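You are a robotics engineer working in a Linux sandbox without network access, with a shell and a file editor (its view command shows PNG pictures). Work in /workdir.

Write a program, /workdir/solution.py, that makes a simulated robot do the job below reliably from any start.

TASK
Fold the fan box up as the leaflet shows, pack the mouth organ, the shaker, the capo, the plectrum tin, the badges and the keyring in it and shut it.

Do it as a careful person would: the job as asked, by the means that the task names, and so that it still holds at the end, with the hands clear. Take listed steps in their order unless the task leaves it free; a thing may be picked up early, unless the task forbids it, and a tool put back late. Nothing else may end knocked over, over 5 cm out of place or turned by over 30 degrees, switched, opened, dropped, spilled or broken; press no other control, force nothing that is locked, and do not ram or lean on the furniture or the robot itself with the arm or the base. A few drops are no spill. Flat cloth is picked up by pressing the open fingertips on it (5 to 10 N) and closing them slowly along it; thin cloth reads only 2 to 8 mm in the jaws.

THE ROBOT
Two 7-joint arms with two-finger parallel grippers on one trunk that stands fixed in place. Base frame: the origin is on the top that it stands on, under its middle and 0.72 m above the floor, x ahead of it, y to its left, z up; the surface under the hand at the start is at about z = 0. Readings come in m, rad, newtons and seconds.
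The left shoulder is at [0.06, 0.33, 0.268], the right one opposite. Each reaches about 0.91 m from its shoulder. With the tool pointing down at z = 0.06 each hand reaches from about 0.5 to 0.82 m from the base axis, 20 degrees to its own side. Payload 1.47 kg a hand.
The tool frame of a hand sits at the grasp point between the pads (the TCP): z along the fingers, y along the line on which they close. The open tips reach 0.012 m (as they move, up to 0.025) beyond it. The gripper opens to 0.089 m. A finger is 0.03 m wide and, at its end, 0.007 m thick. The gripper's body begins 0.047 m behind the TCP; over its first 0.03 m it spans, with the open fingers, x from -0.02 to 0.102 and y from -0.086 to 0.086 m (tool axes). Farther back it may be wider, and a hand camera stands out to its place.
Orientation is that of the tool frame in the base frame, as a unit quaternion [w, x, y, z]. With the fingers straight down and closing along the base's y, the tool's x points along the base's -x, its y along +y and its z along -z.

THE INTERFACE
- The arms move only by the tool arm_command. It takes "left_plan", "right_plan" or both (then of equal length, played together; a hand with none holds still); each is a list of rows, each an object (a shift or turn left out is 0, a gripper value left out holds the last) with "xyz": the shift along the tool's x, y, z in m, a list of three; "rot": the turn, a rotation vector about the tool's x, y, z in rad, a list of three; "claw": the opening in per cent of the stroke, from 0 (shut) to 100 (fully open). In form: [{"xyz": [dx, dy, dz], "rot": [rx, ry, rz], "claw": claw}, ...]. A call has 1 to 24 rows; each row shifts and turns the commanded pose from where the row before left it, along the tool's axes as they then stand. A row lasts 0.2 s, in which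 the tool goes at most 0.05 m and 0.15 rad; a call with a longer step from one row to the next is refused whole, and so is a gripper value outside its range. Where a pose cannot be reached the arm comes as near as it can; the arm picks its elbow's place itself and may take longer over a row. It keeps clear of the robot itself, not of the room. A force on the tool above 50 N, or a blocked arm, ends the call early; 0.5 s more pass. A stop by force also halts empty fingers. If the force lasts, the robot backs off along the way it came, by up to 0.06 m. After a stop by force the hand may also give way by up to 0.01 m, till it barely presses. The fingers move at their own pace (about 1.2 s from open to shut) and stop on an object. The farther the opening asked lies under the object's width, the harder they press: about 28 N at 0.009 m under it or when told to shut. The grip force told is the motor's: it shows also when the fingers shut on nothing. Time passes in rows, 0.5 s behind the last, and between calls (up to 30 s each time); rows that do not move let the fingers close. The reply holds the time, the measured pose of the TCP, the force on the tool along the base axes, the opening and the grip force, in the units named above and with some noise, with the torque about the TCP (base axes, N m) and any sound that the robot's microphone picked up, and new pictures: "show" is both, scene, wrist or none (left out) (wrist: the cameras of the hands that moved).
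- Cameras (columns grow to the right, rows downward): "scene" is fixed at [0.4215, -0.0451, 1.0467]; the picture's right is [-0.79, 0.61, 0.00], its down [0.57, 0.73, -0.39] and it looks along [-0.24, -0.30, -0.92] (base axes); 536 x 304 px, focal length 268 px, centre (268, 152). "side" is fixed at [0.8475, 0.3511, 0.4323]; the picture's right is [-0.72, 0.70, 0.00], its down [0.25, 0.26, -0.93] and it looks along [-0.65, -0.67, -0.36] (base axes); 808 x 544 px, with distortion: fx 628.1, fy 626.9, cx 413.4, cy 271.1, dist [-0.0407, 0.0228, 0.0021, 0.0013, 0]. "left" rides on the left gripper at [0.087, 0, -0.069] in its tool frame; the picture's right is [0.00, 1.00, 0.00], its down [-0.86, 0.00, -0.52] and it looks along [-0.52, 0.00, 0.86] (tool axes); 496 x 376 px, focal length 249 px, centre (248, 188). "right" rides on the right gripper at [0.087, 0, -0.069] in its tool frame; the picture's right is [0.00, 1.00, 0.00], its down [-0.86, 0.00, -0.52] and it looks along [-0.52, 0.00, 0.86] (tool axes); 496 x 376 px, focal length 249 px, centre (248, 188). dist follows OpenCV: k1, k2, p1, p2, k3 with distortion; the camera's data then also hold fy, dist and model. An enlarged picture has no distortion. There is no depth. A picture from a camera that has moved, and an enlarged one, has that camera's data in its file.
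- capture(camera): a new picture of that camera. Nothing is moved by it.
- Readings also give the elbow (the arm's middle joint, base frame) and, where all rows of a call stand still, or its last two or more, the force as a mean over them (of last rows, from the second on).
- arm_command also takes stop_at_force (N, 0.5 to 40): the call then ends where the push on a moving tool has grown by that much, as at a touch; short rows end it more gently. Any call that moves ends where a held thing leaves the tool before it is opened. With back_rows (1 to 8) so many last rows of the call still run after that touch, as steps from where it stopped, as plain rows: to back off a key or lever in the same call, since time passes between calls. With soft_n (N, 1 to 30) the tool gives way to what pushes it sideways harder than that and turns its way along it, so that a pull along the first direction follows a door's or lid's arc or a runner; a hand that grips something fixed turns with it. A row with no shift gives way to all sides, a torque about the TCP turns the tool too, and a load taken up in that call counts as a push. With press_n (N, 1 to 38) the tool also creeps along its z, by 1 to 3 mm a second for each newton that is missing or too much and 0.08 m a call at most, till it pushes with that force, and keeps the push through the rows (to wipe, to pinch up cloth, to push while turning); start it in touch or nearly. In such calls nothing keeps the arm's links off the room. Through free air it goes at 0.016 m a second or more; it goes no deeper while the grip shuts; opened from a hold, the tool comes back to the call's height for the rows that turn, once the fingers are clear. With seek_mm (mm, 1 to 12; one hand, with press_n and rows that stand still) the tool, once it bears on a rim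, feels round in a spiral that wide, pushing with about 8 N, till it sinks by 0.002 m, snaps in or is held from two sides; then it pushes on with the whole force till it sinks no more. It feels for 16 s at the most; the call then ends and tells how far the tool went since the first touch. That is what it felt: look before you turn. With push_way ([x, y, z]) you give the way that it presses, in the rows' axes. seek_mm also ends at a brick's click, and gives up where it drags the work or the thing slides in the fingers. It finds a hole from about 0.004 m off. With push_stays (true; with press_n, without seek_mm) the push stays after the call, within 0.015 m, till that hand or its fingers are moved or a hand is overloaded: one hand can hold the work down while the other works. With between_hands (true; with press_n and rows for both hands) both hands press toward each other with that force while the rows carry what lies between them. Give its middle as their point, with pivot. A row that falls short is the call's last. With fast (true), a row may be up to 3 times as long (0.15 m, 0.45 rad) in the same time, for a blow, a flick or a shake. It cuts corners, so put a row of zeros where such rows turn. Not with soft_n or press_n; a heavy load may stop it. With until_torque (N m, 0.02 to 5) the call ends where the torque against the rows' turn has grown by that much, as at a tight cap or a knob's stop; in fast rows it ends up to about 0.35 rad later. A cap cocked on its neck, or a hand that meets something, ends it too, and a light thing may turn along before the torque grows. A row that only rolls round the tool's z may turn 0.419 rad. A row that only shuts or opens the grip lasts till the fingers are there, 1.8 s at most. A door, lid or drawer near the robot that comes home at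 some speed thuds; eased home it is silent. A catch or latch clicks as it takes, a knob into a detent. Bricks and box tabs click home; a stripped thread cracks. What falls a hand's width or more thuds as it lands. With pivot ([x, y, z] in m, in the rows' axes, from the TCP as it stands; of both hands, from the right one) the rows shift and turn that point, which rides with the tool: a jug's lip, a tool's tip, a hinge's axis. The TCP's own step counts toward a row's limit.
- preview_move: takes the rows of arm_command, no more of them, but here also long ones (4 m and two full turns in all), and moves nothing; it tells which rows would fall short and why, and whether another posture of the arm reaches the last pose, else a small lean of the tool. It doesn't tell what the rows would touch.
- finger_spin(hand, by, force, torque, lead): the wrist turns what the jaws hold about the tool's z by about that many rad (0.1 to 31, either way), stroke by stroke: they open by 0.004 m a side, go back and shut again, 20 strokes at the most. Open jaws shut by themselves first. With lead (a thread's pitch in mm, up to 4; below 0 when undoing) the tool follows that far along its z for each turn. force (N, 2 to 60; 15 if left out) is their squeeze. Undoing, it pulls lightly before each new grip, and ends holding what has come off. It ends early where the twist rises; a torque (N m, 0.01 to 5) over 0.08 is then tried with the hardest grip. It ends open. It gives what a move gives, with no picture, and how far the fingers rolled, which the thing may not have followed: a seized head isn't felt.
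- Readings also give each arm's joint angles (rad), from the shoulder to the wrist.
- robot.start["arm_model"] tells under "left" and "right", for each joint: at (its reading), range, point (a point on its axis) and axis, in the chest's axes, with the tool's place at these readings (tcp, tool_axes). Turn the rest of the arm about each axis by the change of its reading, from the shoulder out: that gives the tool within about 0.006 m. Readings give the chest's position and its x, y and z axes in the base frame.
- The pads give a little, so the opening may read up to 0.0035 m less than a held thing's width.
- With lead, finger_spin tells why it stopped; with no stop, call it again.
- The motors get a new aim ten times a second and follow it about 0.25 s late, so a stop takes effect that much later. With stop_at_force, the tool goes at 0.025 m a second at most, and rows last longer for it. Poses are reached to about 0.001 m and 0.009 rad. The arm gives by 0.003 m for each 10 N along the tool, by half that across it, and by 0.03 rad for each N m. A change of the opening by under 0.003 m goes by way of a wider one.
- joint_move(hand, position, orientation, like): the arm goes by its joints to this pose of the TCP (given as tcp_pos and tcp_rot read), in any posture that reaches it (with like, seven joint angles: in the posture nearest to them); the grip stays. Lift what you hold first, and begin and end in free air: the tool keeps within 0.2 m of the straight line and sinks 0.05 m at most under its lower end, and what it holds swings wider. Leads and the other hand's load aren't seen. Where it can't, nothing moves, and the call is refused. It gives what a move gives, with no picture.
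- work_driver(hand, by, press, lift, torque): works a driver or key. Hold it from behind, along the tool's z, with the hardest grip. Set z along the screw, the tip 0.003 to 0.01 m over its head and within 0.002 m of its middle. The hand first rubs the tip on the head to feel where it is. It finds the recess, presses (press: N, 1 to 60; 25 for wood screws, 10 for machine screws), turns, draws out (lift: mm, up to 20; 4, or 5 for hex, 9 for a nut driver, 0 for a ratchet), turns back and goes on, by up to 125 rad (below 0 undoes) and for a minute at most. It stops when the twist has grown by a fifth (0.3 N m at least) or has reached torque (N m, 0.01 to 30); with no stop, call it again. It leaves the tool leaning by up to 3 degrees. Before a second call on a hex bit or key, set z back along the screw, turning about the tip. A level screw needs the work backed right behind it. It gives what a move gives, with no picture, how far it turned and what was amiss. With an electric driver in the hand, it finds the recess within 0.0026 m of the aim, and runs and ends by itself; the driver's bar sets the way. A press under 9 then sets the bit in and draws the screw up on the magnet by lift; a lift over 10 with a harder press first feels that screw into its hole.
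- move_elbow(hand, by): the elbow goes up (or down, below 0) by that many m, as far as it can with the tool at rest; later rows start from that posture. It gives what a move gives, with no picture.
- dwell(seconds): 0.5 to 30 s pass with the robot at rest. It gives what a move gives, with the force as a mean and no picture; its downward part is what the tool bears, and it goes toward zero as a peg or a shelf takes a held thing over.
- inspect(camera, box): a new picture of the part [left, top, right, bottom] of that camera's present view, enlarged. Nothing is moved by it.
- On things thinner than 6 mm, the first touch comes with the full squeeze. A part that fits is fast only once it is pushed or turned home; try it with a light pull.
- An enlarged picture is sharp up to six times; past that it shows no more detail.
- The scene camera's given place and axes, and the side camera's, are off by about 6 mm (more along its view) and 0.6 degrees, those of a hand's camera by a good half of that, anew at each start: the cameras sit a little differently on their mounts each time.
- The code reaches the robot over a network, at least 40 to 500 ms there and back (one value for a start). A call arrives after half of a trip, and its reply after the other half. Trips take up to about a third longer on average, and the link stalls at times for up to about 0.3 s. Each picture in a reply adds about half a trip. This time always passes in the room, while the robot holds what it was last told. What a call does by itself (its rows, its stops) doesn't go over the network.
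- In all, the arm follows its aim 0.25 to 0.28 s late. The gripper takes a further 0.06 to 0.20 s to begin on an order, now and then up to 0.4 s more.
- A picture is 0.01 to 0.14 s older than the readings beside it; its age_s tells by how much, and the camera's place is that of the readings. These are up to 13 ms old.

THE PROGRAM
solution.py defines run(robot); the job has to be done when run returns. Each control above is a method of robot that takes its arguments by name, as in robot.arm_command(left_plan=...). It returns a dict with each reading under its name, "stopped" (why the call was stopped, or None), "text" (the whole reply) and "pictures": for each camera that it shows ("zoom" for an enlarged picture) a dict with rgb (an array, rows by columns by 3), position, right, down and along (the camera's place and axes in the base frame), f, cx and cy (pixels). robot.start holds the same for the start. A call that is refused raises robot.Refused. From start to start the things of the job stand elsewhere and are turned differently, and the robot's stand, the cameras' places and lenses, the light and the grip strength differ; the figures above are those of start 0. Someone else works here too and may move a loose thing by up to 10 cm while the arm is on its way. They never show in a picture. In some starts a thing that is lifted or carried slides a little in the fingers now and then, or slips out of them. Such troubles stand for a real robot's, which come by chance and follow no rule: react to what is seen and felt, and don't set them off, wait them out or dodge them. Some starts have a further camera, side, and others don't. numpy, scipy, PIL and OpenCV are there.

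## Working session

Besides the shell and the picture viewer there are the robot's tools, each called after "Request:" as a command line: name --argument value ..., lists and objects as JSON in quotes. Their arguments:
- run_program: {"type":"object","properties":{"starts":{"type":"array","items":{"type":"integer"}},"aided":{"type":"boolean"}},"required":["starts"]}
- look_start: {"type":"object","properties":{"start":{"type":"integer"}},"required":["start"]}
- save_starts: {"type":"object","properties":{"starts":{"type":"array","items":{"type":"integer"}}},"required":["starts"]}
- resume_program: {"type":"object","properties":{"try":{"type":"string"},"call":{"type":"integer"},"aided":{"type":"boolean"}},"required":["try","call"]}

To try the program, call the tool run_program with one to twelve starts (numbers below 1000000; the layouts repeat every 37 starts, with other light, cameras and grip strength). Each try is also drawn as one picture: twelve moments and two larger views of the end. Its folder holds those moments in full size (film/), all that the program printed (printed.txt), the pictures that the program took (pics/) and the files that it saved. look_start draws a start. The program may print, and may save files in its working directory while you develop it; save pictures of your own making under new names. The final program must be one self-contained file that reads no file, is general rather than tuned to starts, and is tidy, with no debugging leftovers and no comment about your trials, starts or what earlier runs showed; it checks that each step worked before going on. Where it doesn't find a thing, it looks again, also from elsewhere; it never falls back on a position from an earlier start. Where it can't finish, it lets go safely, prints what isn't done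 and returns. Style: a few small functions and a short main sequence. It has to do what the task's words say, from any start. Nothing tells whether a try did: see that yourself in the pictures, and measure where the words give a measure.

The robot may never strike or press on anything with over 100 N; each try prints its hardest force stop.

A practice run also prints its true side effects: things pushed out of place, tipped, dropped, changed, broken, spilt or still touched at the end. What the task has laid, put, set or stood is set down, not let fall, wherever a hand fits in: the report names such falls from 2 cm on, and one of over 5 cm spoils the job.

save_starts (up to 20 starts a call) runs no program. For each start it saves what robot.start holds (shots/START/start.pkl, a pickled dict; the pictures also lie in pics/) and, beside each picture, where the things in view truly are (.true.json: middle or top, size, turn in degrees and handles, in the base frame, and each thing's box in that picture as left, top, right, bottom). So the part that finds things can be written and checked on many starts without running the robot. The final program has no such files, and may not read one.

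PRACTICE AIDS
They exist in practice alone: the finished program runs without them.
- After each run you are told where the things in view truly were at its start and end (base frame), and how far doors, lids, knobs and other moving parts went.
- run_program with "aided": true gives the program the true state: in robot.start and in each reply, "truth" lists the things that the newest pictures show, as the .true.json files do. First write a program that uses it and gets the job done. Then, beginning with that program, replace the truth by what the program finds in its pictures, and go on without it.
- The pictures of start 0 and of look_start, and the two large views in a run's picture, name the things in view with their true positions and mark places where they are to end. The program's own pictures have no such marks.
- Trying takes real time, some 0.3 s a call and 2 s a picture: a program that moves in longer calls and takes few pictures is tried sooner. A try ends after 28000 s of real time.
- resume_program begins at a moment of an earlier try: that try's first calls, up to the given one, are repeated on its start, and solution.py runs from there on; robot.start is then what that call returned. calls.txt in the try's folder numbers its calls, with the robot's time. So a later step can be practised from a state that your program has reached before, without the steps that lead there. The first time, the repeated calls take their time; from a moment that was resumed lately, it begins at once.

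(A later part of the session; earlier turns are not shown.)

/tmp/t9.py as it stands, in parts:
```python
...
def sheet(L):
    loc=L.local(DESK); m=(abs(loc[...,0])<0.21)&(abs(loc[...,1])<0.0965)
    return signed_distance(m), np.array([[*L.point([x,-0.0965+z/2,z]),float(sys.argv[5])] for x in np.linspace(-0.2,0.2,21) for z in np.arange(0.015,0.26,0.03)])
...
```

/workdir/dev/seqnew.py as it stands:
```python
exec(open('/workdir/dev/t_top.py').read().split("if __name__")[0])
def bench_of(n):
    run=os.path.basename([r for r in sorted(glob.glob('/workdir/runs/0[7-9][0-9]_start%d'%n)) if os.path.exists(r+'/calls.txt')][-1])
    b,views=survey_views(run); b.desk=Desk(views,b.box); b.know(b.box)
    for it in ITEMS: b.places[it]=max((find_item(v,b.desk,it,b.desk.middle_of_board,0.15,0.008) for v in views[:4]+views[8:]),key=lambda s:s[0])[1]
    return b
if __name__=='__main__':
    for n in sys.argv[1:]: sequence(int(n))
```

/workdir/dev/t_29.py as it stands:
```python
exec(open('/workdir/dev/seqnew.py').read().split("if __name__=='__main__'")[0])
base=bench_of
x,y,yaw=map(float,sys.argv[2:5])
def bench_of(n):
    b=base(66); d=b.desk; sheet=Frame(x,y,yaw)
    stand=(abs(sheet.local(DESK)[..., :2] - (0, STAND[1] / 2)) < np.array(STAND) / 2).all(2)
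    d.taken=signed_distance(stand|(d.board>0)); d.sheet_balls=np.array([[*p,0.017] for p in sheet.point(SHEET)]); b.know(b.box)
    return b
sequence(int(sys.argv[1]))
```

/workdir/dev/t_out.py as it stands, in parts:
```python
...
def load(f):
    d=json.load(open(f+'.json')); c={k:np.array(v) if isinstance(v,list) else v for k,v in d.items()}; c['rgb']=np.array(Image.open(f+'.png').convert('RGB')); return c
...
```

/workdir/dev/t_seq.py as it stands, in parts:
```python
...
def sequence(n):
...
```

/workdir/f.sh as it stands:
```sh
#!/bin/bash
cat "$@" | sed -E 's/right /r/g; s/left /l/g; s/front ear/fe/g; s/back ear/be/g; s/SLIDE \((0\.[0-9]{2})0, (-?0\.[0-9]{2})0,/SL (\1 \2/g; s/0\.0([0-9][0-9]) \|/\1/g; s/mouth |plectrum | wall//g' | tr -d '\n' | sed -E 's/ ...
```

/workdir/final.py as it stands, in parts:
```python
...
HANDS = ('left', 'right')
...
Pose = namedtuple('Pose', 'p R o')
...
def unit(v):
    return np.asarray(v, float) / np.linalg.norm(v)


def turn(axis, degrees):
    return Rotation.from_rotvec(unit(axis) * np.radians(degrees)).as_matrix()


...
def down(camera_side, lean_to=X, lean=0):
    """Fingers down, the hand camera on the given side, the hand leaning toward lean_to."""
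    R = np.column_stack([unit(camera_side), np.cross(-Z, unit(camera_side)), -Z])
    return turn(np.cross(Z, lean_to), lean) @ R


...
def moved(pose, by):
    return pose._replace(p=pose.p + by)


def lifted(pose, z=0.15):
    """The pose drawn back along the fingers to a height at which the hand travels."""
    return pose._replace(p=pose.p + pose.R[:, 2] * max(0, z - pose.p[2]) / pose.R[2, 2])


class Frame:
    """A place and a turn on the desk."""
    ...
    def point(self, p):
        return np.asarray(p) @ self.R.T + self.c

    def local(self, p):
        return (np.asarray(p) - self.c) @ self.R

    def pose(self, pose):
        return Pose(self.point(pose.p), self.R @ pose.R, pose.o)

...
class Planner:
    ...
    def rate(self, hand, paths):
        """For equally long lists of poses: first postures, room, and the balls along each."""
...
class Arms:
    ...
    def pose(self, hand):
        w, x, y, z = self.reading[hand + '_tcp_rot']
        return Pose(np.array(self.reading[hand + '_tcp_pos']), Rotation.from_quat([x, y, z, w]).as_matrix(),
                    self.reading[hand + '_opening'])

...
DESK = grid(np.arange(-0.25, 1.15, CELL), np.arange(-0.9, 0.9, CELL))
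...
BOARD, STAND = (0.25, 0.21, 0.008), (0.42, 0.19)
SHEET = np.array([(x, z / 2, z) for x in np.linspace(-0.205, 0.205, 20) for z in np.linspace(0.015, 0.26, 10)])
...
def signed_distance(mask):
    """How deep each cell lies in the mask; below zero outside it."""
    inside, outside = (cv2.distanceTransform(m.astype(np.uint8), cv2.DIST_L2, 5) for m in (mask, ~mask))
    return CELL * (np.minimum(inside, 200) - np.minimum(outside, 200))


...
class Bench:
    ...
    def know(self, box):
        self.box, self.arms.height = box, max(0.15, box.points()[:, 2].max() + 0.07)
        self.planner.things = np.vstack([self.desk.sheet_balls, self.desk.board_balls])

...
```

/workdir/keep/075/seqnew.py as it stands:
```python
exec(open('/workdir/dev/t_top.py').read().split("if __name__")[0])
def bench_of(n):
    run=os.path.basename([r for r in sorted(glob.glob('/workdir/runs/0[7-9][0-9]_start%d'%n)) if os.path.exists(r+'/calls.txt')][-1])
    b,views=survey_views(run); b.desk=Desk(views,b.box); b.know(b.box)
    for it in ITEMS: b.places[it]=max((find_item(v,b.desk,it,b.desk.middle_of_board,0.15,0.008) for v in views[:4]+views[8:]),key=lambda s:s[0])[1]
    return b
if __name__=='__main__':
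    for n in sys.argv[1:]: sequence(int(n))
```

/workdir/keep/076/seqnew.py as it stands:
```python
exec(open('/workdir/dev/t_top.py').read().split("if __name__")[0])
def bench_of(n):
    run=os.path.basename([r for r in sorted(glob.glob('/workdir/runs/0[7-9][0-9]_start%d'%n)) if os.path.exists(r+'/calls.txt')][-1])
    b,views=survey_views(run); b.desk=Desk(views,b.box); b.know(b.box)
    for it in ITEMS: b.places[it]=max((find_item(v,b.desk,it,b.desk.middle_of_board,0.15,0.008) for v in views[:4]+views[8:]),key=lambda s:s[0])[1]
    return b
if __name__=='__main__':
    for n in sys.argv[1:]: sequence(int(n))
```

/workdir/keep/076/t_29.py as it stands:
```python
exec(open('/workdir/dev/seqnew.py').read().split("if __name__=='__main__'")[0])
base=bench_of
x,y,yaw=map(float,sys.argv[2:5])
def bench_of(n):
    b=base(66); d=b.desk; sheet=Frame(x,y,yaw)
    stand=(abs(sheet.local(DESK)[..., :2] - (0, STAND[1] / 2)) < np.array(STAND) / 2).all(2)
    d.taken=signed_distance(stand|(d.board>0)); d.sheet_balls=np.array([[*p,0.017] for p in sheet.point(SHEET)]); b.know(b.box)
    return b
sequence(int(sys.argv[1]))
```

```bash
cd /workdir && export OMP_NUM_THREADS=1
(timeout 170 python3 dev/t_29.py 113 0.447 0.126 253 > /tmp/e29a.txt 2>&1 &)
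cat > /tmp/t11.py <<'E'
exec(open('/workdir/dev/seqnew.py').read().split("if __name__=='__main__'")[0])
b=bench_of(66); sheet=Frame(0.323,0.164,253); b.planner.things=np.zeros((0,4))
N=unit([0,-2,1])
for d in (0,0.1,0.13,0.16,0.2,0.24):
  for dx in (0,0.06):
    f=Frame(*sheet.point([dx,d,0])[:2],253); out=[]
    for hand in HANDS:
      for slant in (-45,-25,0,25,45):
        best=-1
        for cam in (1,-1):
            g=Pose(np.array([0,0.122,0.245]),turn(N,slant)@down(cam*X,Y,26.6),0.06); g=f.pose(g)
            best=max(best,b.planner.rate(hand,[[lifted(g,0.31),g,moved(g,0.015*Z)]])[1][0])
        out.append(best)
    print(d,dx,np.array(out).round(3))
E
python3 /tmp/t11.py; grep -n "" runs/072_start29/moves.txt | sed -n 20,60p | cut -c1-150 | head -50; grep TROUBLE runs/072_start29/log.txt | head -5 | cut -c1-200
```

```text
0 0 [ 0.043  0.053  0.064  0.076  0.085  0.081  0.081 -0.023 -0.244 -0.939]
0 0.06 [-0.024  0.032  0.058  0.078  0.091  0.09   0.092  0.042 -0.341 -0.542]
0.1 0 [-0.088 -0.18  -0.113 -0.014  0.026  0.083  0.052 -0.478 -0.346 -0.386]
0.1 0.06 [-0.12  -0.105 -0.052  0.002  0.041  0.092  0.069 -0.07  -0.365 -0.296]
0.13 0 [-0.264 -0.196 -0.082 -0.057 -0.271  0.08   0.037 -0.124 -0.54  -0.545]
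0.13 0.06 [-0.255 -0.536 -0.078 -0.115  0.008  0.089  0.058 -0.079 -0.566 -0.483]
0.16 0 [-0.342 -0.176 -0.591 -0.239 -0.119  0.074  0.014 -0.48  -0.644 -0.554]
0.16 0.06 [-0.201 -0.466 -0.303 -0.087 -0.184  0.085  0.044 -0.257 -0.631 -0.37 ]
0.2 0 [-0.511 -0.407 -0.434 -0.317 -0.114  0.062 -0.041 -0.675 -0.665 -0.6  ]
0.2 0.06 [-0.457 -0.322 -0.658 -0.239 -0.101  0.074  0.014 -0.269 -0.442 -0.639]
0.24 0 [-0.519 -0.448 -0.468 -0.357 -0.386  0.042 -0.296 -0.759 -0.686 -0.489]
0.24 0.06 [-0.762 -0.348 -0.335 -0.262 -0.275  0.057 -0.05  -0.338 -0.593 -0.54 ]
20:n29 t71 arm_c ['l1'] l p[0.2814 0.3421 0.1498] F[-0.06  0.07  0.15] o0.0001 | r p[ 0.3302 -0.4799  0.3603] F[0.07 0.18 0.02] o0.0888
21:n31 t72 arm_c ['l2'] l p[0.2666 0.3227 0.1103] F[-0.2 -0.1 -0.6] o0.0001 | r p[ 0.3302 -0.4799  0.3603] F[ 0.  -0.5 -0.8] o0.0888
22:n32 t77 arm_c ['l3'] l p[0.2455 0.289  0.0403] F[0.2 0.8 0.6] o0.0001 | r p[ 0.3302 -0.4799  0.3603] F[ 0.  -0.4 -0.3] o0.0888
23:n34 t79 arm_c ['l4'] l p[0.2459 0.2881 0.0402] F[0.06 0.09 0.  ] o0.0001 | r p[ 0.3302 -0.4799  0.3603] F[0.34 0.03 0.12] o0.0888
24:n35 t81 arm_c ['l9'] l p[0.2431 0.2861 0.031 ] F[-0.99  0.24 23.51] o0.0001 | r p[ 0.3301 -0.48    0.3603] F[ 0.06 -0.16 -0.16] o0.0888
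25:n36 t82 arm_c ['l3'] l p[0.2432 0.286  0.031 ] F[-4.34  2.02 28.6 ] o0.0001 | r p[ 0.3301 -0.48    0.3603] F[-0.15  0.23  0.05] o0.0888
26:n37 t86 joint r l p[0.2432 0.286  0.031 ] F[-4.6  2.6 27.7] o0.0001 | r p[0.393  0.1668 0.1499] F[ 0.7 -0.2 -0.3] o0.0888
27:n38 t89 arm_c ['r1'] l p[0.2432 0.286  0.031 ] F[-4.5   2.34 28.61] o0.0001 | r p[0.3921 0.1671 0.1502] F[ 0.85 -0.27  0.12] o0.0496
28:n40 t90 arm_c ['l4'] l p[0.2815 0.3445 0.1474] F[-0.7 -0.9 -0.2] o0.0001 | r p[0.3922 0.1671 0.15  ] F[ 1.2 -0.7 -0.5] o0.0496
29:n41 t92 joint l l p[0.3304 0.4805 0.36  ] F[ 0.2 -0.1  0.6] o0.0001 | r p[0.3921 0.1672 0.15  ] F[ 0.8 -0.3 -0.2] o0.0496
30:n42 t94 joint r l p[0.3304 0.4805 0.36  ] F[-0.3 -0.7  0.4] o0.0001 | r p[ 0.3291 -0.4802  0.3594] F[ 0.2 -0.3  0.2] o0.0496
31:n43 t101 joint l l p[0.2838 0.2766 0.2511] F[ 1.2 -0.7 -0.9] o0.0001 | r p[ 0.3295 -0.4799  0.3594] F[0.3 0.7 0. ] o0.0496
32:n44 t104 joint r l p[0.2837 0.2765 0.2509] F[ 0.1 -0.6 -0.1] o0.0001 | r p[0.3354 0.0154 0.2761] F[ 0.5 -1.2  0.6] o0.0496
33:n45 t106 joint l l p[0.3304 0.481  0.3605] F[0.5 0.  0.4] o0.0001 | r p[0.3356 0.0156 0.2765] F[ 0.1  0.5 -0.7] o0.0501
34:n46 t108 joint r l p[0.331  0.4798 0.36  ] F[-0.5  0.2  0.3] o0.0001 | r p[ 0.3298 -0.4804  0.3597] F[ 0.4 -0.5  0.3] o0.0501
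35:n47 t110 joint l l p[0.2833 0.276  0.2508] F[0.2 0.3 0.2] o0.0001 | r p[ 0.3299 -0.48    0.3594] F[-0.2  0.7 -0.3] o0.0497
36:n48 t114 joint r l p[0.284  0.2763 0.2509] F[ 1.1 -0.2  0.5] o0.0001 | r p[0.1889 0.1201 0.2518] F[ 0.   0.  -0.4] o0.0497
37:n51 t125 joint l l p[0.3275 0.3777 0.403 ] F[-0.1  0.2  0.3] o0.0001 | r p[0.1889 0.1201 0.2517] F[-1.  -0.1 -1.1] o0.0497
38:n52 t127 arm_c ['l1'] l p[0.3275 0.3776 0.4031] F[ 0.25 -0.16 -0.06] o0.0886 | r p[0.1889 0.1201 0.2517] F[-0.17 -0.24 -0.03] o0.0497
39:n54 t131 joint r l p[0.3275 0.3775 0.4031] F[ 0.5  0.8 -0.3] o0.0886 | r p[ 0.3307 -0.4808  0.3602] F[0.6 0.9 0.4] o0.0494
40:n55 t136 joint l l p[0.2451 0.0496 0.4037] F[-0.5 -0.4 -1.1] o0.0886 | r p[ 0.3303 -0.48    0.3605] F[-0.4  0.2  0.2] o0.0499
41:n57 t139 joint l l p[0.33   0.4801 0.3599] F[-0.1  0.   0.3] o0.0886 | r p[ 0.3303 -0.48    0.3605] F[ 0.4  0.3 -0.4] o0.0499
42:n58 t140 joint r l p[0.3302 0.4799 0.3596] F[-0.1 -0.2 -0.7] o0.0886 | r p[ 0.3279 -0.282   0.4039] F[-0.4 -0.3 -0.2] o0.0499
43:n59 t142 arm_c ['r1'] l p[0.3303 0.4798 0.3596] F[0.07 0.2  0.11] o0.0886 | r p[ 0.3279 -0.2822  0.4038] F[ 0.04 -0.13  0.05] o0.0888
44:n61 t144 joint r l p[0.3302 0.4798 0.3596] F[ 0.7  0.2 -0.7] o0.0886 | r p[ 0.2451 -0.05    0.4035] F[-0.2 -0.4 -0.1] o0.0888
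45:n63 t147 joint r l p[0.3303 0.4797 0.3597] F[-0.7 -0.2  0.6] o0.0886 | r p[ 0.33   -0.4803  0.3605] F[-0.4 -1.4 -0.6] o0.0888
46:n64 t159 joint l l p[0.2837 0.276  0.251 ] F[ 0.  -0.1 -0.6] o0.0886 | r p[ 0.3304 -0.4799  0.3606] F[ 1.  -0.2 -0.7] o0.0888
47:n65 t162 joint r l p[0.284  0.2763 0.2512] F[ 0.3 -0.2 -0.7] o0.0886 | r p[0.1885 0.1208 0.2512] F[ 1.7 -1.   0.9] o0.0888
48:n68 t174 joint l l p[0.3277 0.3773 0.4032] F[ 0.8  0.3 -0.7] o0.0886 | r p[0.189  0.1207 0.2511] F[ 0.2 -1.2  0.5] o0.0888
49:n70 t178 joint r l p[0.3276 0.3773 0.4031] F[0.2 0.6 0.1] o0.0886 | r p[ 0.3301 -0.4802  0.3604] F[ 0.2  0.  -0.1] o0.0888
50:n71 t183 joint l l p[0.2455 0.0502 0.4031] F[-0.2  0.1 -0.4] o0.0886 | r p[ 0.3305 -0.4799  0.3602] F[-0.2  0.9  0. ] o0.0888
51:n73 t186 joint l l p[0.33   0.4805 0.3596] F[ 0.1 -0.1  0.6] o0.0886 | r p[ 0.3305 -0.4798  0.3602] F[-0.2 -0.1  0.5] o0.0888
52:n74 t188 joint r l p[0.3303 0.4801 0.3599] F[0.9 0.5 0.3] o0.0886 | r p[ 0.3273 -0.2824  0.4034] F[-0.9 -0.8 -0.1] o0.0888
53:n76 t190 joint r l p[0.3303 0.48   0.3599] F[ 0.8 -0.2  0.3] o0.0886 | r p[ 0.2454 -0.0504  0.4034] F[-0.1  0.3  0.3] o0.0888
54:n78 t193 joint r l p[0.3305 0.4799 0.3602] F[ 0.7 -0.5  0.2] o0.0886 | r p[ 0.3297 -0.4807  0.3602] F[-0.6  0.4  0.4] o0.0888
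55:n79 t205 joint l l p[0.2837 0.2759 0.2514] F[-0.1  0.8 -0.3] o0.0886 | r p[ 0.33   -0.4802  0.3602] F[0.1 0.  0. ] o0.0888
56:n80 t208 joint r l p[0.2839 0.2762 0.2513] F[-0.6  1.   0. ] o0.0886 | r p[0.1886 0.1208 0.2512] F[ 1.3 -1.1  0. ] o0.0888
57:n83 t220 joint l l p[0.3282 0.377  0.4038] F[-0.6  0.  -0.1] o0.0886 | r p[0.1891 0.1203 0.2513] F[ 0.9 -1.1  0.2] o0.0888
58:n85 t223 joint r l p[0.3282 0.377  0.4037] F[ 0.4  0.2 -0.8] o0.0886 | r p[ 0.33   -0.4804  0.3602] F[-0.2 -0.1 -0.5] o0.0888
59:n86 t228 joint l l p[0.2453 0.0498 0.4036] F[ 0.2 -0.3  0. ] o0.0886 | r p[ 0.3303 -0.4803  0.36  ] F[-0.1  0.3 -0.1] o0.0888
60:n88 t231 joint l l p[0.3297 0.4804 0.3601] F[-0.1  0.6 -0.7] o0.0886 | r p[ 0.3303 -0.4803  0.3601] F[-0.1  0.3 -0.1] o0.0888
t  89 n 39 TROUBLE the box has been moved
t 104 n 44 TROUBLE the right hand was stopped (stopped (right hand): the force on the tool passed its limit at 50 N (the readings are from after the stop); the commanded pose is now the measured one)
t 147 n 63 TROUBLE the box is not to be seen
t 193 n 78 TROUBLE the box is not to be seen
t 238 n 93 TROUBLE the box is not to be seen
```

```bash
cd /workdir && python3 - <<'E'
import cv2,json,numpy as np,glob
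# top-down rectification of the scene pictures of layout 29
ims=[]
for f in ['shots/29/pics/000_scene','runs/075_start66/pics/000_scene']:
    j=json.load(open(f+'.json')); im=cv2.imread(f+'.png')
    xs=np.arange(1.2,-0.2,-0.002); ys=np.arange(0.9,-0.5,-0.002)
    P=np.stack(np.broadcast_arrays(xs[:,None],ys[None],0.0),2)-j['position']
    z=P@j['along']; u=P@j['right']/z*j['f']+j['cx']; v=P@j['down']/z*j['f']+j['cy']
    o=cv2.remap(im,u.astype('f'),v.astype('f'),cv2.INTER_CUBIC)
    for k in range(0,700,50):
        o[k,::6]=255; o[::6,k]=255; cv2.putText(o,'%.1f'%xs[k],(0,k),0,0.4,(0,255,255)); cv2.putText(o,'%.1f'%ys[k],(k,12),0,0.4,(0,255,255))
    ims.append(o)
cv2.imwrite('/tmp/m.png',np.hstack(ims))
E
```

```text
(no output)
```

View /tmp/m.png

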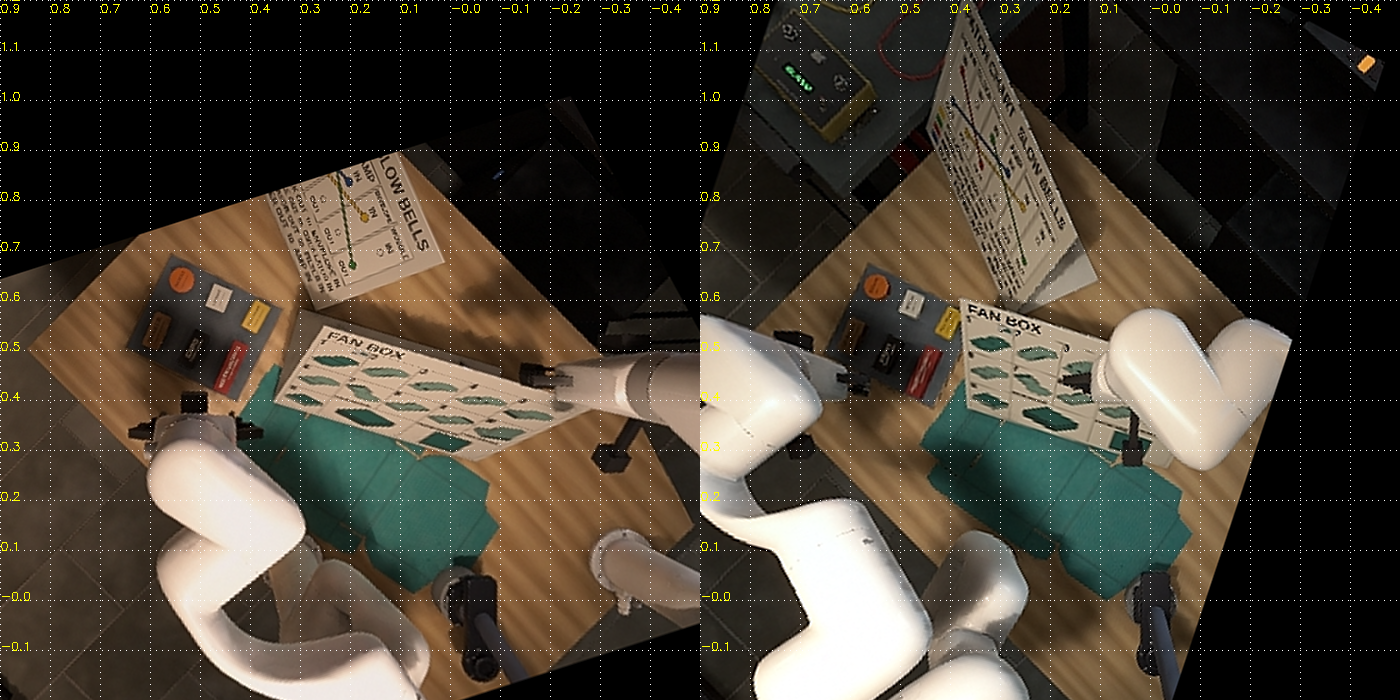

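```bash
cd /workdir && export OMP_NUM_THREADS=1; ./f.sh /tmp/e29a.txt; pkill -f t_29.py
cat > dev/t_29.py <<'E'
exec(open('/workdir/dev/seqnew.py').read().split("if __name__=='__main__'")[0])
base=bench_of
x,y,yaw=map(float,sys.argv[2:5])
def bench_of(n):
    b=base(66); d=b.desk; sheets=[Frame(x,y,yaw),Frame(0.78,0.365,204)]
    stands=[(abs(sheet.local(DESK)[..., :2] - (0, STAND[1] / 2)) < np.array(STAND) / 2).all(2) for sheet in sheets]
    d.taken=signed_distance(np.any(stands,0)|(d.board>0)); d.sheet_balls=np.array([[*p,0.017] for sheet in sheets for p in sheet.point(SHEET)]); b.know(b.box)
    return b
sequence(int(sys.argv[1]))
E
(timeout 280 python3 dev/t_29.py 114 0.46 0.03 288 > /tmp/e29a.txt 2>&1 &)
(timeout 280 python3 dev/t_29.py 115 0.45 -0.04 280 > /tmp/e29b.txt 2>&1 &)
cat dev/shut.py
```

```text
# ---------------------------------------------------------------- shutting

def tuck_ways():
    """Shut fingertips stand before the box while its lid is swung over. Then, astride the lid's front crease,
    one fingertip lowers the lid while the other tucks the flap in."""
    def rear(wall, lid):
        return on_lid(wall, lid, 0, -0.018, CARD / 2)

    def astride(lid, flap):
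        chord = rear(88, lid) - on_lid(88, lid, flap, 0.026, CARD / 2)
        return rear(88, lid), np.degrees(np.arctan2(chord[2], chord[1])), round(np.linalg.norm(chord), 4)

    def way(camera, slant):
        stop = against(np.array([0, -0.0915, 0.025]), Y, leaning(camera, slant, 30), -0.002)
        strokes = [[finger_at(point, 1, leaning(camera, slant, lean), o) for point, lean, o in stroke] for stroke in (take, tuck, home)]
        return [[moved(stop, -0.025 * Y), stop], [moved(stop, 0.18 * Z - 0.025 * Y), lifted(strokes[0][0], 0.21)]] + strokes
    take = [astride(lid, flap) for lid, flap in ((54, 62), (64, 55))]
    tuck = [astride(lid, flap) for lid, flap in ((66, 62), (69, 77), (72, 93), (74, 108), (78, 108), (81, 108))]
    home = [(rear(89, lid), lean, 0.036) for lid, lean in ((82, 20), (85, 5), (91, 0))]
    return [way(camera, slant) for camera in (1, -1) for slant in (0, -15, 15)]


def swing_ways():
    """Shut fingertips swing the lid over from behind, and then stand behind the back wall."""
    steps = ((15, 0, 0.163), (28, 4, 0.163), (40, 7, 0.163), (52, 10, 0.158), (64, 12, 0.143), (76, 14, 0.125),
             (86, 18, 0.108), (88, 30, 0.105), (88, 45, 0.105), (88, 60, 0.105))
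    turns = [turn(Y, slant) @ down(camera, Y, 35) for camera in (X, -X, Y) for slant in (0, -15, 15, -30, 30)]
    return [[[Pose(on_lid(wall, lid, 0, s - 0.1731, 0.011) - R[:, 2] * tip(0), R, 0) for wall, lid, s in steps],
             [against(np.array([0, 0.0925, 0.03]), -Y, R)]] for R in turns]


def plan_shut(tucks, swings, bench, frame):
    costs = 0.03 * np.add.outer([tilt(way[-1][-1]) for way in tucks], [tilt(way[0][0]) for way in swings])
    paths = [outline(way, bench.arms.height) for way in tucks], [[lifted(swing[0], bench.arms.height), *swing[::3], *stop] for swing, stop in swings]
    return bench.planner.together(*([[frame.pose(pose) for pose in path] for path in some] for some in paths), costs, 2)


def shut(tucks, swings, bench):
    arms, back, (work, hold) = bench.arms, bench.box.R @ Y, plan_shut(tucks, swings, bench, bench.box)
    before, (up, over), take, tuck, home, swing, (stop,) = ([bench.box.pose(pose) for pose in stroke] for stroke in tucks[work.index] + swings[hold.index])
    bench.approach(work, before[0])
    arms.go(work.hand, before[1], step=0.006)
    bench.approach(hold, moved(swing[0], back * 0.03), other_holds=True)
    arms.go(hold.hand, swing, step=0.015)
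    arms.go(work.hand, [before[0], up, over], rest=4)
    arms.go(work.hand, take, step=0.015)
    arms.go(hold.hand, [moved(swing[-1], 0.12 * back), moved(stop, back * 0.025)])
    arms.go(hold.hand, stop, step=0.006, rest=2)
    for pose in tuck + home:
        arms.go(work.hand, pose, step=0.008, rest=2)
        if np.linalg.norm(arms.force(work.hand)) > 20:
            raise Trouble('the lid jams')
    if arms.force(work.hand)[2] < 6:
        bench.pressed.add('lid')
    arms.rise(work.hand)
    arms.shift(hold.hand, back * 0.02, step=0.006)
```

```bash
cd /workdir; for i in $(seq 100); do pgrep -f "t_29.py 11" >/dev/null || break; sleep 2; done; ./f.sh /tmp/e29a.txt /tmp/e29b.txt; echo; ./f.sh /tmp/seq11[45].txt
```

```text
start 115 (0.271, 0.250, 145) | lside 14 (-0.008) SL (0.26 -0.20 145) 9s | rside 27 rfe 35 (0.002) SL (0.26 -0.16 185) 2s | lfe 21 lbe 33 (-0.103) SL (0.32 -0.20 215) 2s | rbe 32 front 48 inner 81 lside 22 (0.007) SL (0.30 -0.16 205) 2s | rside 36 (-0.068) SL (0.34 -0.12 185) 1s | tabs 20 lbe 24 rbe 23 (-0.034) SL (0.28 0.04 175) 9s | rwing 20 lwing 19 flap 25 (0.010) SL (0.32 -0.04 185) 8s | back 33 (-0.033) SL (0.28 0.08 195) 48s | organ 18 shaker 22 (0.000) SL (0.26 0.12 185) 40s | capo 22 tin 23 (-0.007) SL (0.30 0.20 185) 62s | badges 17 keyring 52 lid 0.016 slides 10 time 193

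start 114 (0.271, 0.250, 145) | lside 14 (-0.008) SL (0.26 0.04 205) 10s | rside 11 lfe 16 (-0.022) SL (0.34 -0.08 185) 2s | rfe 30 (0.001) SL (0.26 0.08 185) 2s | lbe 24 (-0.001) SL (0.36 -0.12 205) 1s | rbe 23 front 31 inner 56 rside 77 (-0.001) SL (0.30 -0.08 205) 1s | lside 39 (-0.134) SL (0.34 -0.04 195) 0s | tabs 21 rbe 36 lbe 26 (-0.002) SL (0.28 0.04 185) 10s | rwing 30 lwing 19 flap 31 (-0.002) SL (0.34 -0.04 185) 9s | back 0.023
start 115 (0.271, 0.250, 145) | lside 14 (-0.008) SL (0.26 -0.20 145) 9s | rside 27 rfe 35 (0.002) SL (0.26 -0.16 185) 2s | lfe 21 lbe 33 (-0.103) SL (0.32 -0.20 215) 2s | rbe 32 front 48 inner 81 lside 22 (0.007) SL (0.30 -0.16 205) 2s | rside 36 (-0.068) SL (0.34 -0.12 185) 1s | tabs 20 lbe 24 rbe 23 (-0.034) SL (0.28 0.04 175) 9s | rwing 20 lwing 19 flap 25 (0.010) SL (0.32 -0.04 185) 8s | back 33 (-0.033) SL (0.28 0.08 195) 48s | organ 18 shaker 22 (0.000) SL (0.26 0.12 185) 40s | capo 22 tin 23 (-0.007) SL (0.30 0.20 185) 62s | badges 17 keyring 0.052
```

```bash
cd /workdir && cat build.sh dev/trace.py dev/survey_only.py; grep -n "^DESK\|^CELL\|def grid" -A2 dev/see.py dev/card.py; cat dev/mkresume.py
```

```text
#!/bin/bash
cd /workdir; cat dev/core.py dev/card.py dev/see.py dev/desk.py dev/bench.py dev/fold.py dev/pack.py dev/shut.py dev/main.py > final.py; cat final.py "$@" > solution.py; python3 -m py_compile solution.py && wc -l final.py


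# ================================================================ development overlay
import time as _time, pickle as _pickle, traceback as _tb
from PIL import Image
np.set_printoptions(suppress=True, precision=4, linewidth=200)
_F, _B, TRUTH, _T0 = [], [], {}, _time.time()
SHORT = {n: ''.join(w[0] for w in n.split()) for n in NAMES}; SHORT.update({'lid': 'lid', 'flap': 'flap', 'rim': 'rim'})
TRUE_NAME = {'rim': 'wall top', 'flap': 'lid flap', 'left wing': 'left lid wing', 'right wing': 'right lid wing'}
def log(*a, loud=False):
    if not _F: _F.append(open('log.txt', 'w'))
    s = 't%4.0f n%3d ' % (_B[0].arms.reading['time'] if _B else 0, _N[0]) + ' '.join(str(x) for x in a)
    _F[0].write(s + '\n'); _F[0].flush()
    if loud: print(s[:150])
_N = [0]
def _wrap(owner, name, after=None, before=None):
    table = globals() if owner is None else None
    f = table[name] if table else getattr(owner, name)
    def g(*a, **k):
        if before: before(*a, **k)
        r = f(*a, **k)
        if after: after(r, *a, **k)
        return r
    table.__setitem__(name, g) if table else setattr(owner, name, g)
Frame.__repr__ = lambda f: '(%.4f, %.4f, %.1f)' % (f.c[0], f.c[1], f.yaw)
def _trouble(self, *a): Exception.__init__(self, *a); log('TROUBLE', *a)
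Trouble.__init__ = _trouble
_wrap(Bench, '__init__', after=lambda r, b, robot: _B.append(b))
def _called(r, arms, control, **k):
    _N[0] += 1
    for t in r.get('truth') or []: TRUTH[t['name']] = dict(t, n=_N[0])
    for l in r['text'].split('\n'):
        if 'heard' in l or 'short' in l: log('     ', l[:200])
    if r.get('stopped'): log('      stopped', [x for x in k if 'plan' in x] or control, r['stopped'][:160])
    if control in ('arm_command', 'joint_move'):
        _C.append('n%d t%.0f %s %s ' % (_N[0], r['time'], control[:5], [x[0] + str(len(v)) for x, v in k.items() if 'plan' in x] or k['hand'][0]) + ' | '.join(
            '%s p%s F%s o%.4f' % (h[0], np.array(r[h + '_tcp_pos']), arms.force(h), r[h + '_opening']) for h in HANDS) + '\n')
        open('moves.txt', 'a').write(_C[-1])
_C = []
_wrap(Arms, 'call', after=_called)
_V, _D = [], []
def _pic(view, bench, hand): _V.append((_N[0], hand, view))
_wrap(Bench, 'picture', after=_pic)
def _overlay(view, box):
    im = view.picture['rgb'].copy(); m, k, px, n, off, c = seen_edges(view, box, 3)
    for p, o, cc in zip(px.round().astype(int), off, c): im[p[1], p[0]] = (255, 255, 0) if cc > 0.2 else (255, 0, 0)
    return im
def _known(r, bench, box):
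    t = TRUTH.get('fan box'); fresh = lambda t: t and t['n'] > _N[0] - 3
    s = ' '.join('%s=%.0f' % (SHORT[n], box[n]) + ('/%.0f' % tt['now'] if fresh(tt) else '') for n in NAMES[1:]
                 for tt in [TRUTH.get('fan box ' + TRUE_NAME.get(n, n))] if abs(box[n]) > 3 or fresh(tt) and abs(tt['now']) > 3)
    views = [v for n, h, v in _V[-2:] if n > _N[0] - 2]
    log('  box', box, 'agree %.2f' % agreement(views, box) if views else '', '' if not fresh(t) else 'err %s %.1f' % (((box.c - t['centre'])[:2] * 1000).round(1), (box.yaw - t['yaw'] + 180) % 360 - 180), s)
    if views: Image.fromarray(np.hstack([_overlay(v, box) for v in views])).save('%04d_look.jpg' % _N[0], quality=92)
    _pickle.dump(dict(box=(*box.c[:2], box.yaw, box.angles), lenses={h: tuple(l) for h, l in bench.lenses.items()}, desk=None if _D else _D.append(1) or bench.desk.__dict__, squared=bench.pressed, heard=bench.arms.heard,
                      places={i.name: (*p.c[:2], p.yaw) for i, p in bench.places.items()}, truth=TRUTH,
                      views=[(h, v.picture, v.clear.astype(np.float16)) for n, h, v in _V[-2:]]), open('%04d_state.pkl' % _N[0], 'wb'))
    del _V[:-2]
_wrap(Bench, 'know', after=_known)
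def _planned(r, bench, job, *a):
    pass
def _reach(bench, job, *a):
    w, h = bench.plan(job, bench.box); log('  plan', w.hand, w.index, h and h.index, 'room %.3f' % w.room)
_wrap(None, 'hold_and_reach', before=_reach)
_wrap(None, 'work_through', before=lambda b, stage, later: log('STAGE', [s.name for s in stage], 'real %.0f' % (_time.time() - _T0)))
_wrap(Bench, 'station', after=lambda r, b, steps, *a: log('  station', [s.name for s in steps], '%.3f' % r[0], r[1] and r[1][-1], 'real %.0f' % (_time.time() - _T0)))
_wrap(None, 'push_edge', after=lambda r, b, hand, *a: log('    edge', r and round(r, 4), b.arms.force(hand)))
_wrap(None, 'find_item', after=lambda r, v, d, item, *a: log('    item', item.name, '%.2f' % r[0], r[1], TRUTH.get(item.name, {}).get('centre', ''), TRUTH.get(item.name, {}).get('yaw', '')))
_wrap(None, 'take_up', before=lambda b, item, plan: log('  take', item.name, plan.hand, plan.index, 'room %.3f' % plan.room))
_wrap(Bench, 'check', after=lambda r, b, hand, reach: log('    check %d %.2f' % (reach, agreement([_V[-1][2]], b.box, reach))))
_wrap(Arms, 'route', after=lambda r, arms, hand, q: len(r) != 1 and log('    route', hand, len(r)))
_wrap(None, 'set_down', before=lambda arms, hand, pose: log('    over %.2f' % agreement([_V[-1][2]], _B[0].box, 8)), after=lambda r, arms, hand, pose: log('    set down', r, '%.4f' % (arms.pose(hand).p[2] - pose.p[2])))
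_run = run
def run(robot):
    try: _run(robot)
    except Exception: log(_tb.format_exc()); print(_tb.format_exc()[-600:])
    log('END real %.0f' % (_time.time() - _T0), loud=True)

_ALL = []
_wrap(Bench, 'picture', after=lambda v, b, hand: _ALL.append((hand, v)))
def run(robot):
    bench = Bench(robot)
    try:
        bench.survey()
        v = bench.view_from_above(bench.desk.middle_of_board, 0.32)
        print([(it.name[:4], round(float(s), 2), p) for it in ITEMS for s, p in [spot(bench, v, it, bench.desk.middle_of_board, 0.2, 0.6)]])
    except Exception: print(_tb.format_exc()[-600:])
    _pickle.dump(dict(views=[(h, v.picture, v.clear.astype(np.float16)) for h, v in _ALL], lenses={h: tuple(l) for h, l in bench.lenses.items()}, box=(*bench.box.c[:2], bench.box.yaw)), open('survey.pkl', 'wb'))
dev/see.py:5:CELL = 0.005
dev/see.py:6:DESK = grid(np.arange(-0.25, 1.15, CELL), np.arange(-0.9, 0.9, CELL))
dev/see.py-7-Lens = namedtuple('Lens', 'mount cast')
dev/see.py-8-
--
dev/card.py:63:def grid(xs, ys, z=0.0):
dev/card.py-64-    return np.stack(np.broadcast_arrays(xs[:, None], ys[None], z), -1)
dev/card.py-65-
"""mkresume.py RUN CALL FIRST_STAGE [LAST_STAGE] [peek]: builds solution.py that goes on from that call of that run."""
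import sys, glob, pickle, zlib, base64, subprocess, re, os
import numpy as np
run, call, first = sys.argv[1], int(sys.argv[2]), int(sys.argv[3]); last = int(sys.argv[4]) if len(sys.argv) > 4 else 99
extra = sys.argv[5:]
ns = {}; exec(open('/workdir/dev/aid.py').read().split('\n')[-2], ns)
def states(run):
    parent = '/workdir/runs/%s/parent.txt' % run
    fs = sorted(glob.glob('/workdir/runs/%s/*_state.pkl' % run))
    return fs
fs = states(run); desk = None
for f in fs[:2]:
    desk = desk or pickle.load(open(f, 'rb'))['desk']
st = pickle.load(open([f for f in fs if int(os.path.basename(f)[:4]) <= call][-1], 'rb'))
heard = ['click'] * sum(l.count('click') for l in open('/workdir/runs/%s/log.txt' % run) if 'heard' in l and int(re.search(r'n *(\d+)', l).group(1)) <= call)
desk = {k: (v.astype(np.float16).tolist() if 0 else v) for k, v in desk.items()}
blob = dict(box=st['box'], lenses=st['lenses'], squared=st['squared'], places=st['places'], desk=desk, heard=st.get('heard', heard), model=ns['MODEL'])
open('/tmp/resume.py', 'w').write('''
import zlib as _z, base64 as _b
_S = _pickle.loads(_z.decompress(_b.b64decode(%r)))
def _restore(bench):
    bench.desk = Desk.__new__(Desk); bench.desk.__dict__.update(_S['desk'])
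    for h, l in _S['lenses'].items(): bench.lenses[h] = Lens(*l)
    bench.pressed, bench.arms.heard = _S['squared'], _S['heard']
    for it in ITEMS:
        if it.name in _S['places']: bench.places[it] = Frame(*_S['places'][it.name])
    box = Box(*_S['box'])
    bench.know(box.folded(LOCKED) if box.rolled() else box)
    if not box['lid'] > 3 and not _S['places']: bench.look(stages()[0][0].choices or ())
Bench.survey = _restore
_stages = stages
stages = lambda: _stages()[%d:%d]
_run2 = run
def run(robot):
    _N[0] = %d
    if 'left_tcp_pos' not in robot.start: robot.start.update(robot.dwell(seconds=0.5)); _N[0] += 1
    robot.start['arm_model'] = _S['model']
    _run2(robot)
''' % (base64.b64encode(zlib.compress(pickle.dumps(blob), 9)).decode(), first, last + 1, call))
subprocess.run(['/workdir/build.sh', 'dev/trace.py', '/tmp/resume.py'] + extra)
```

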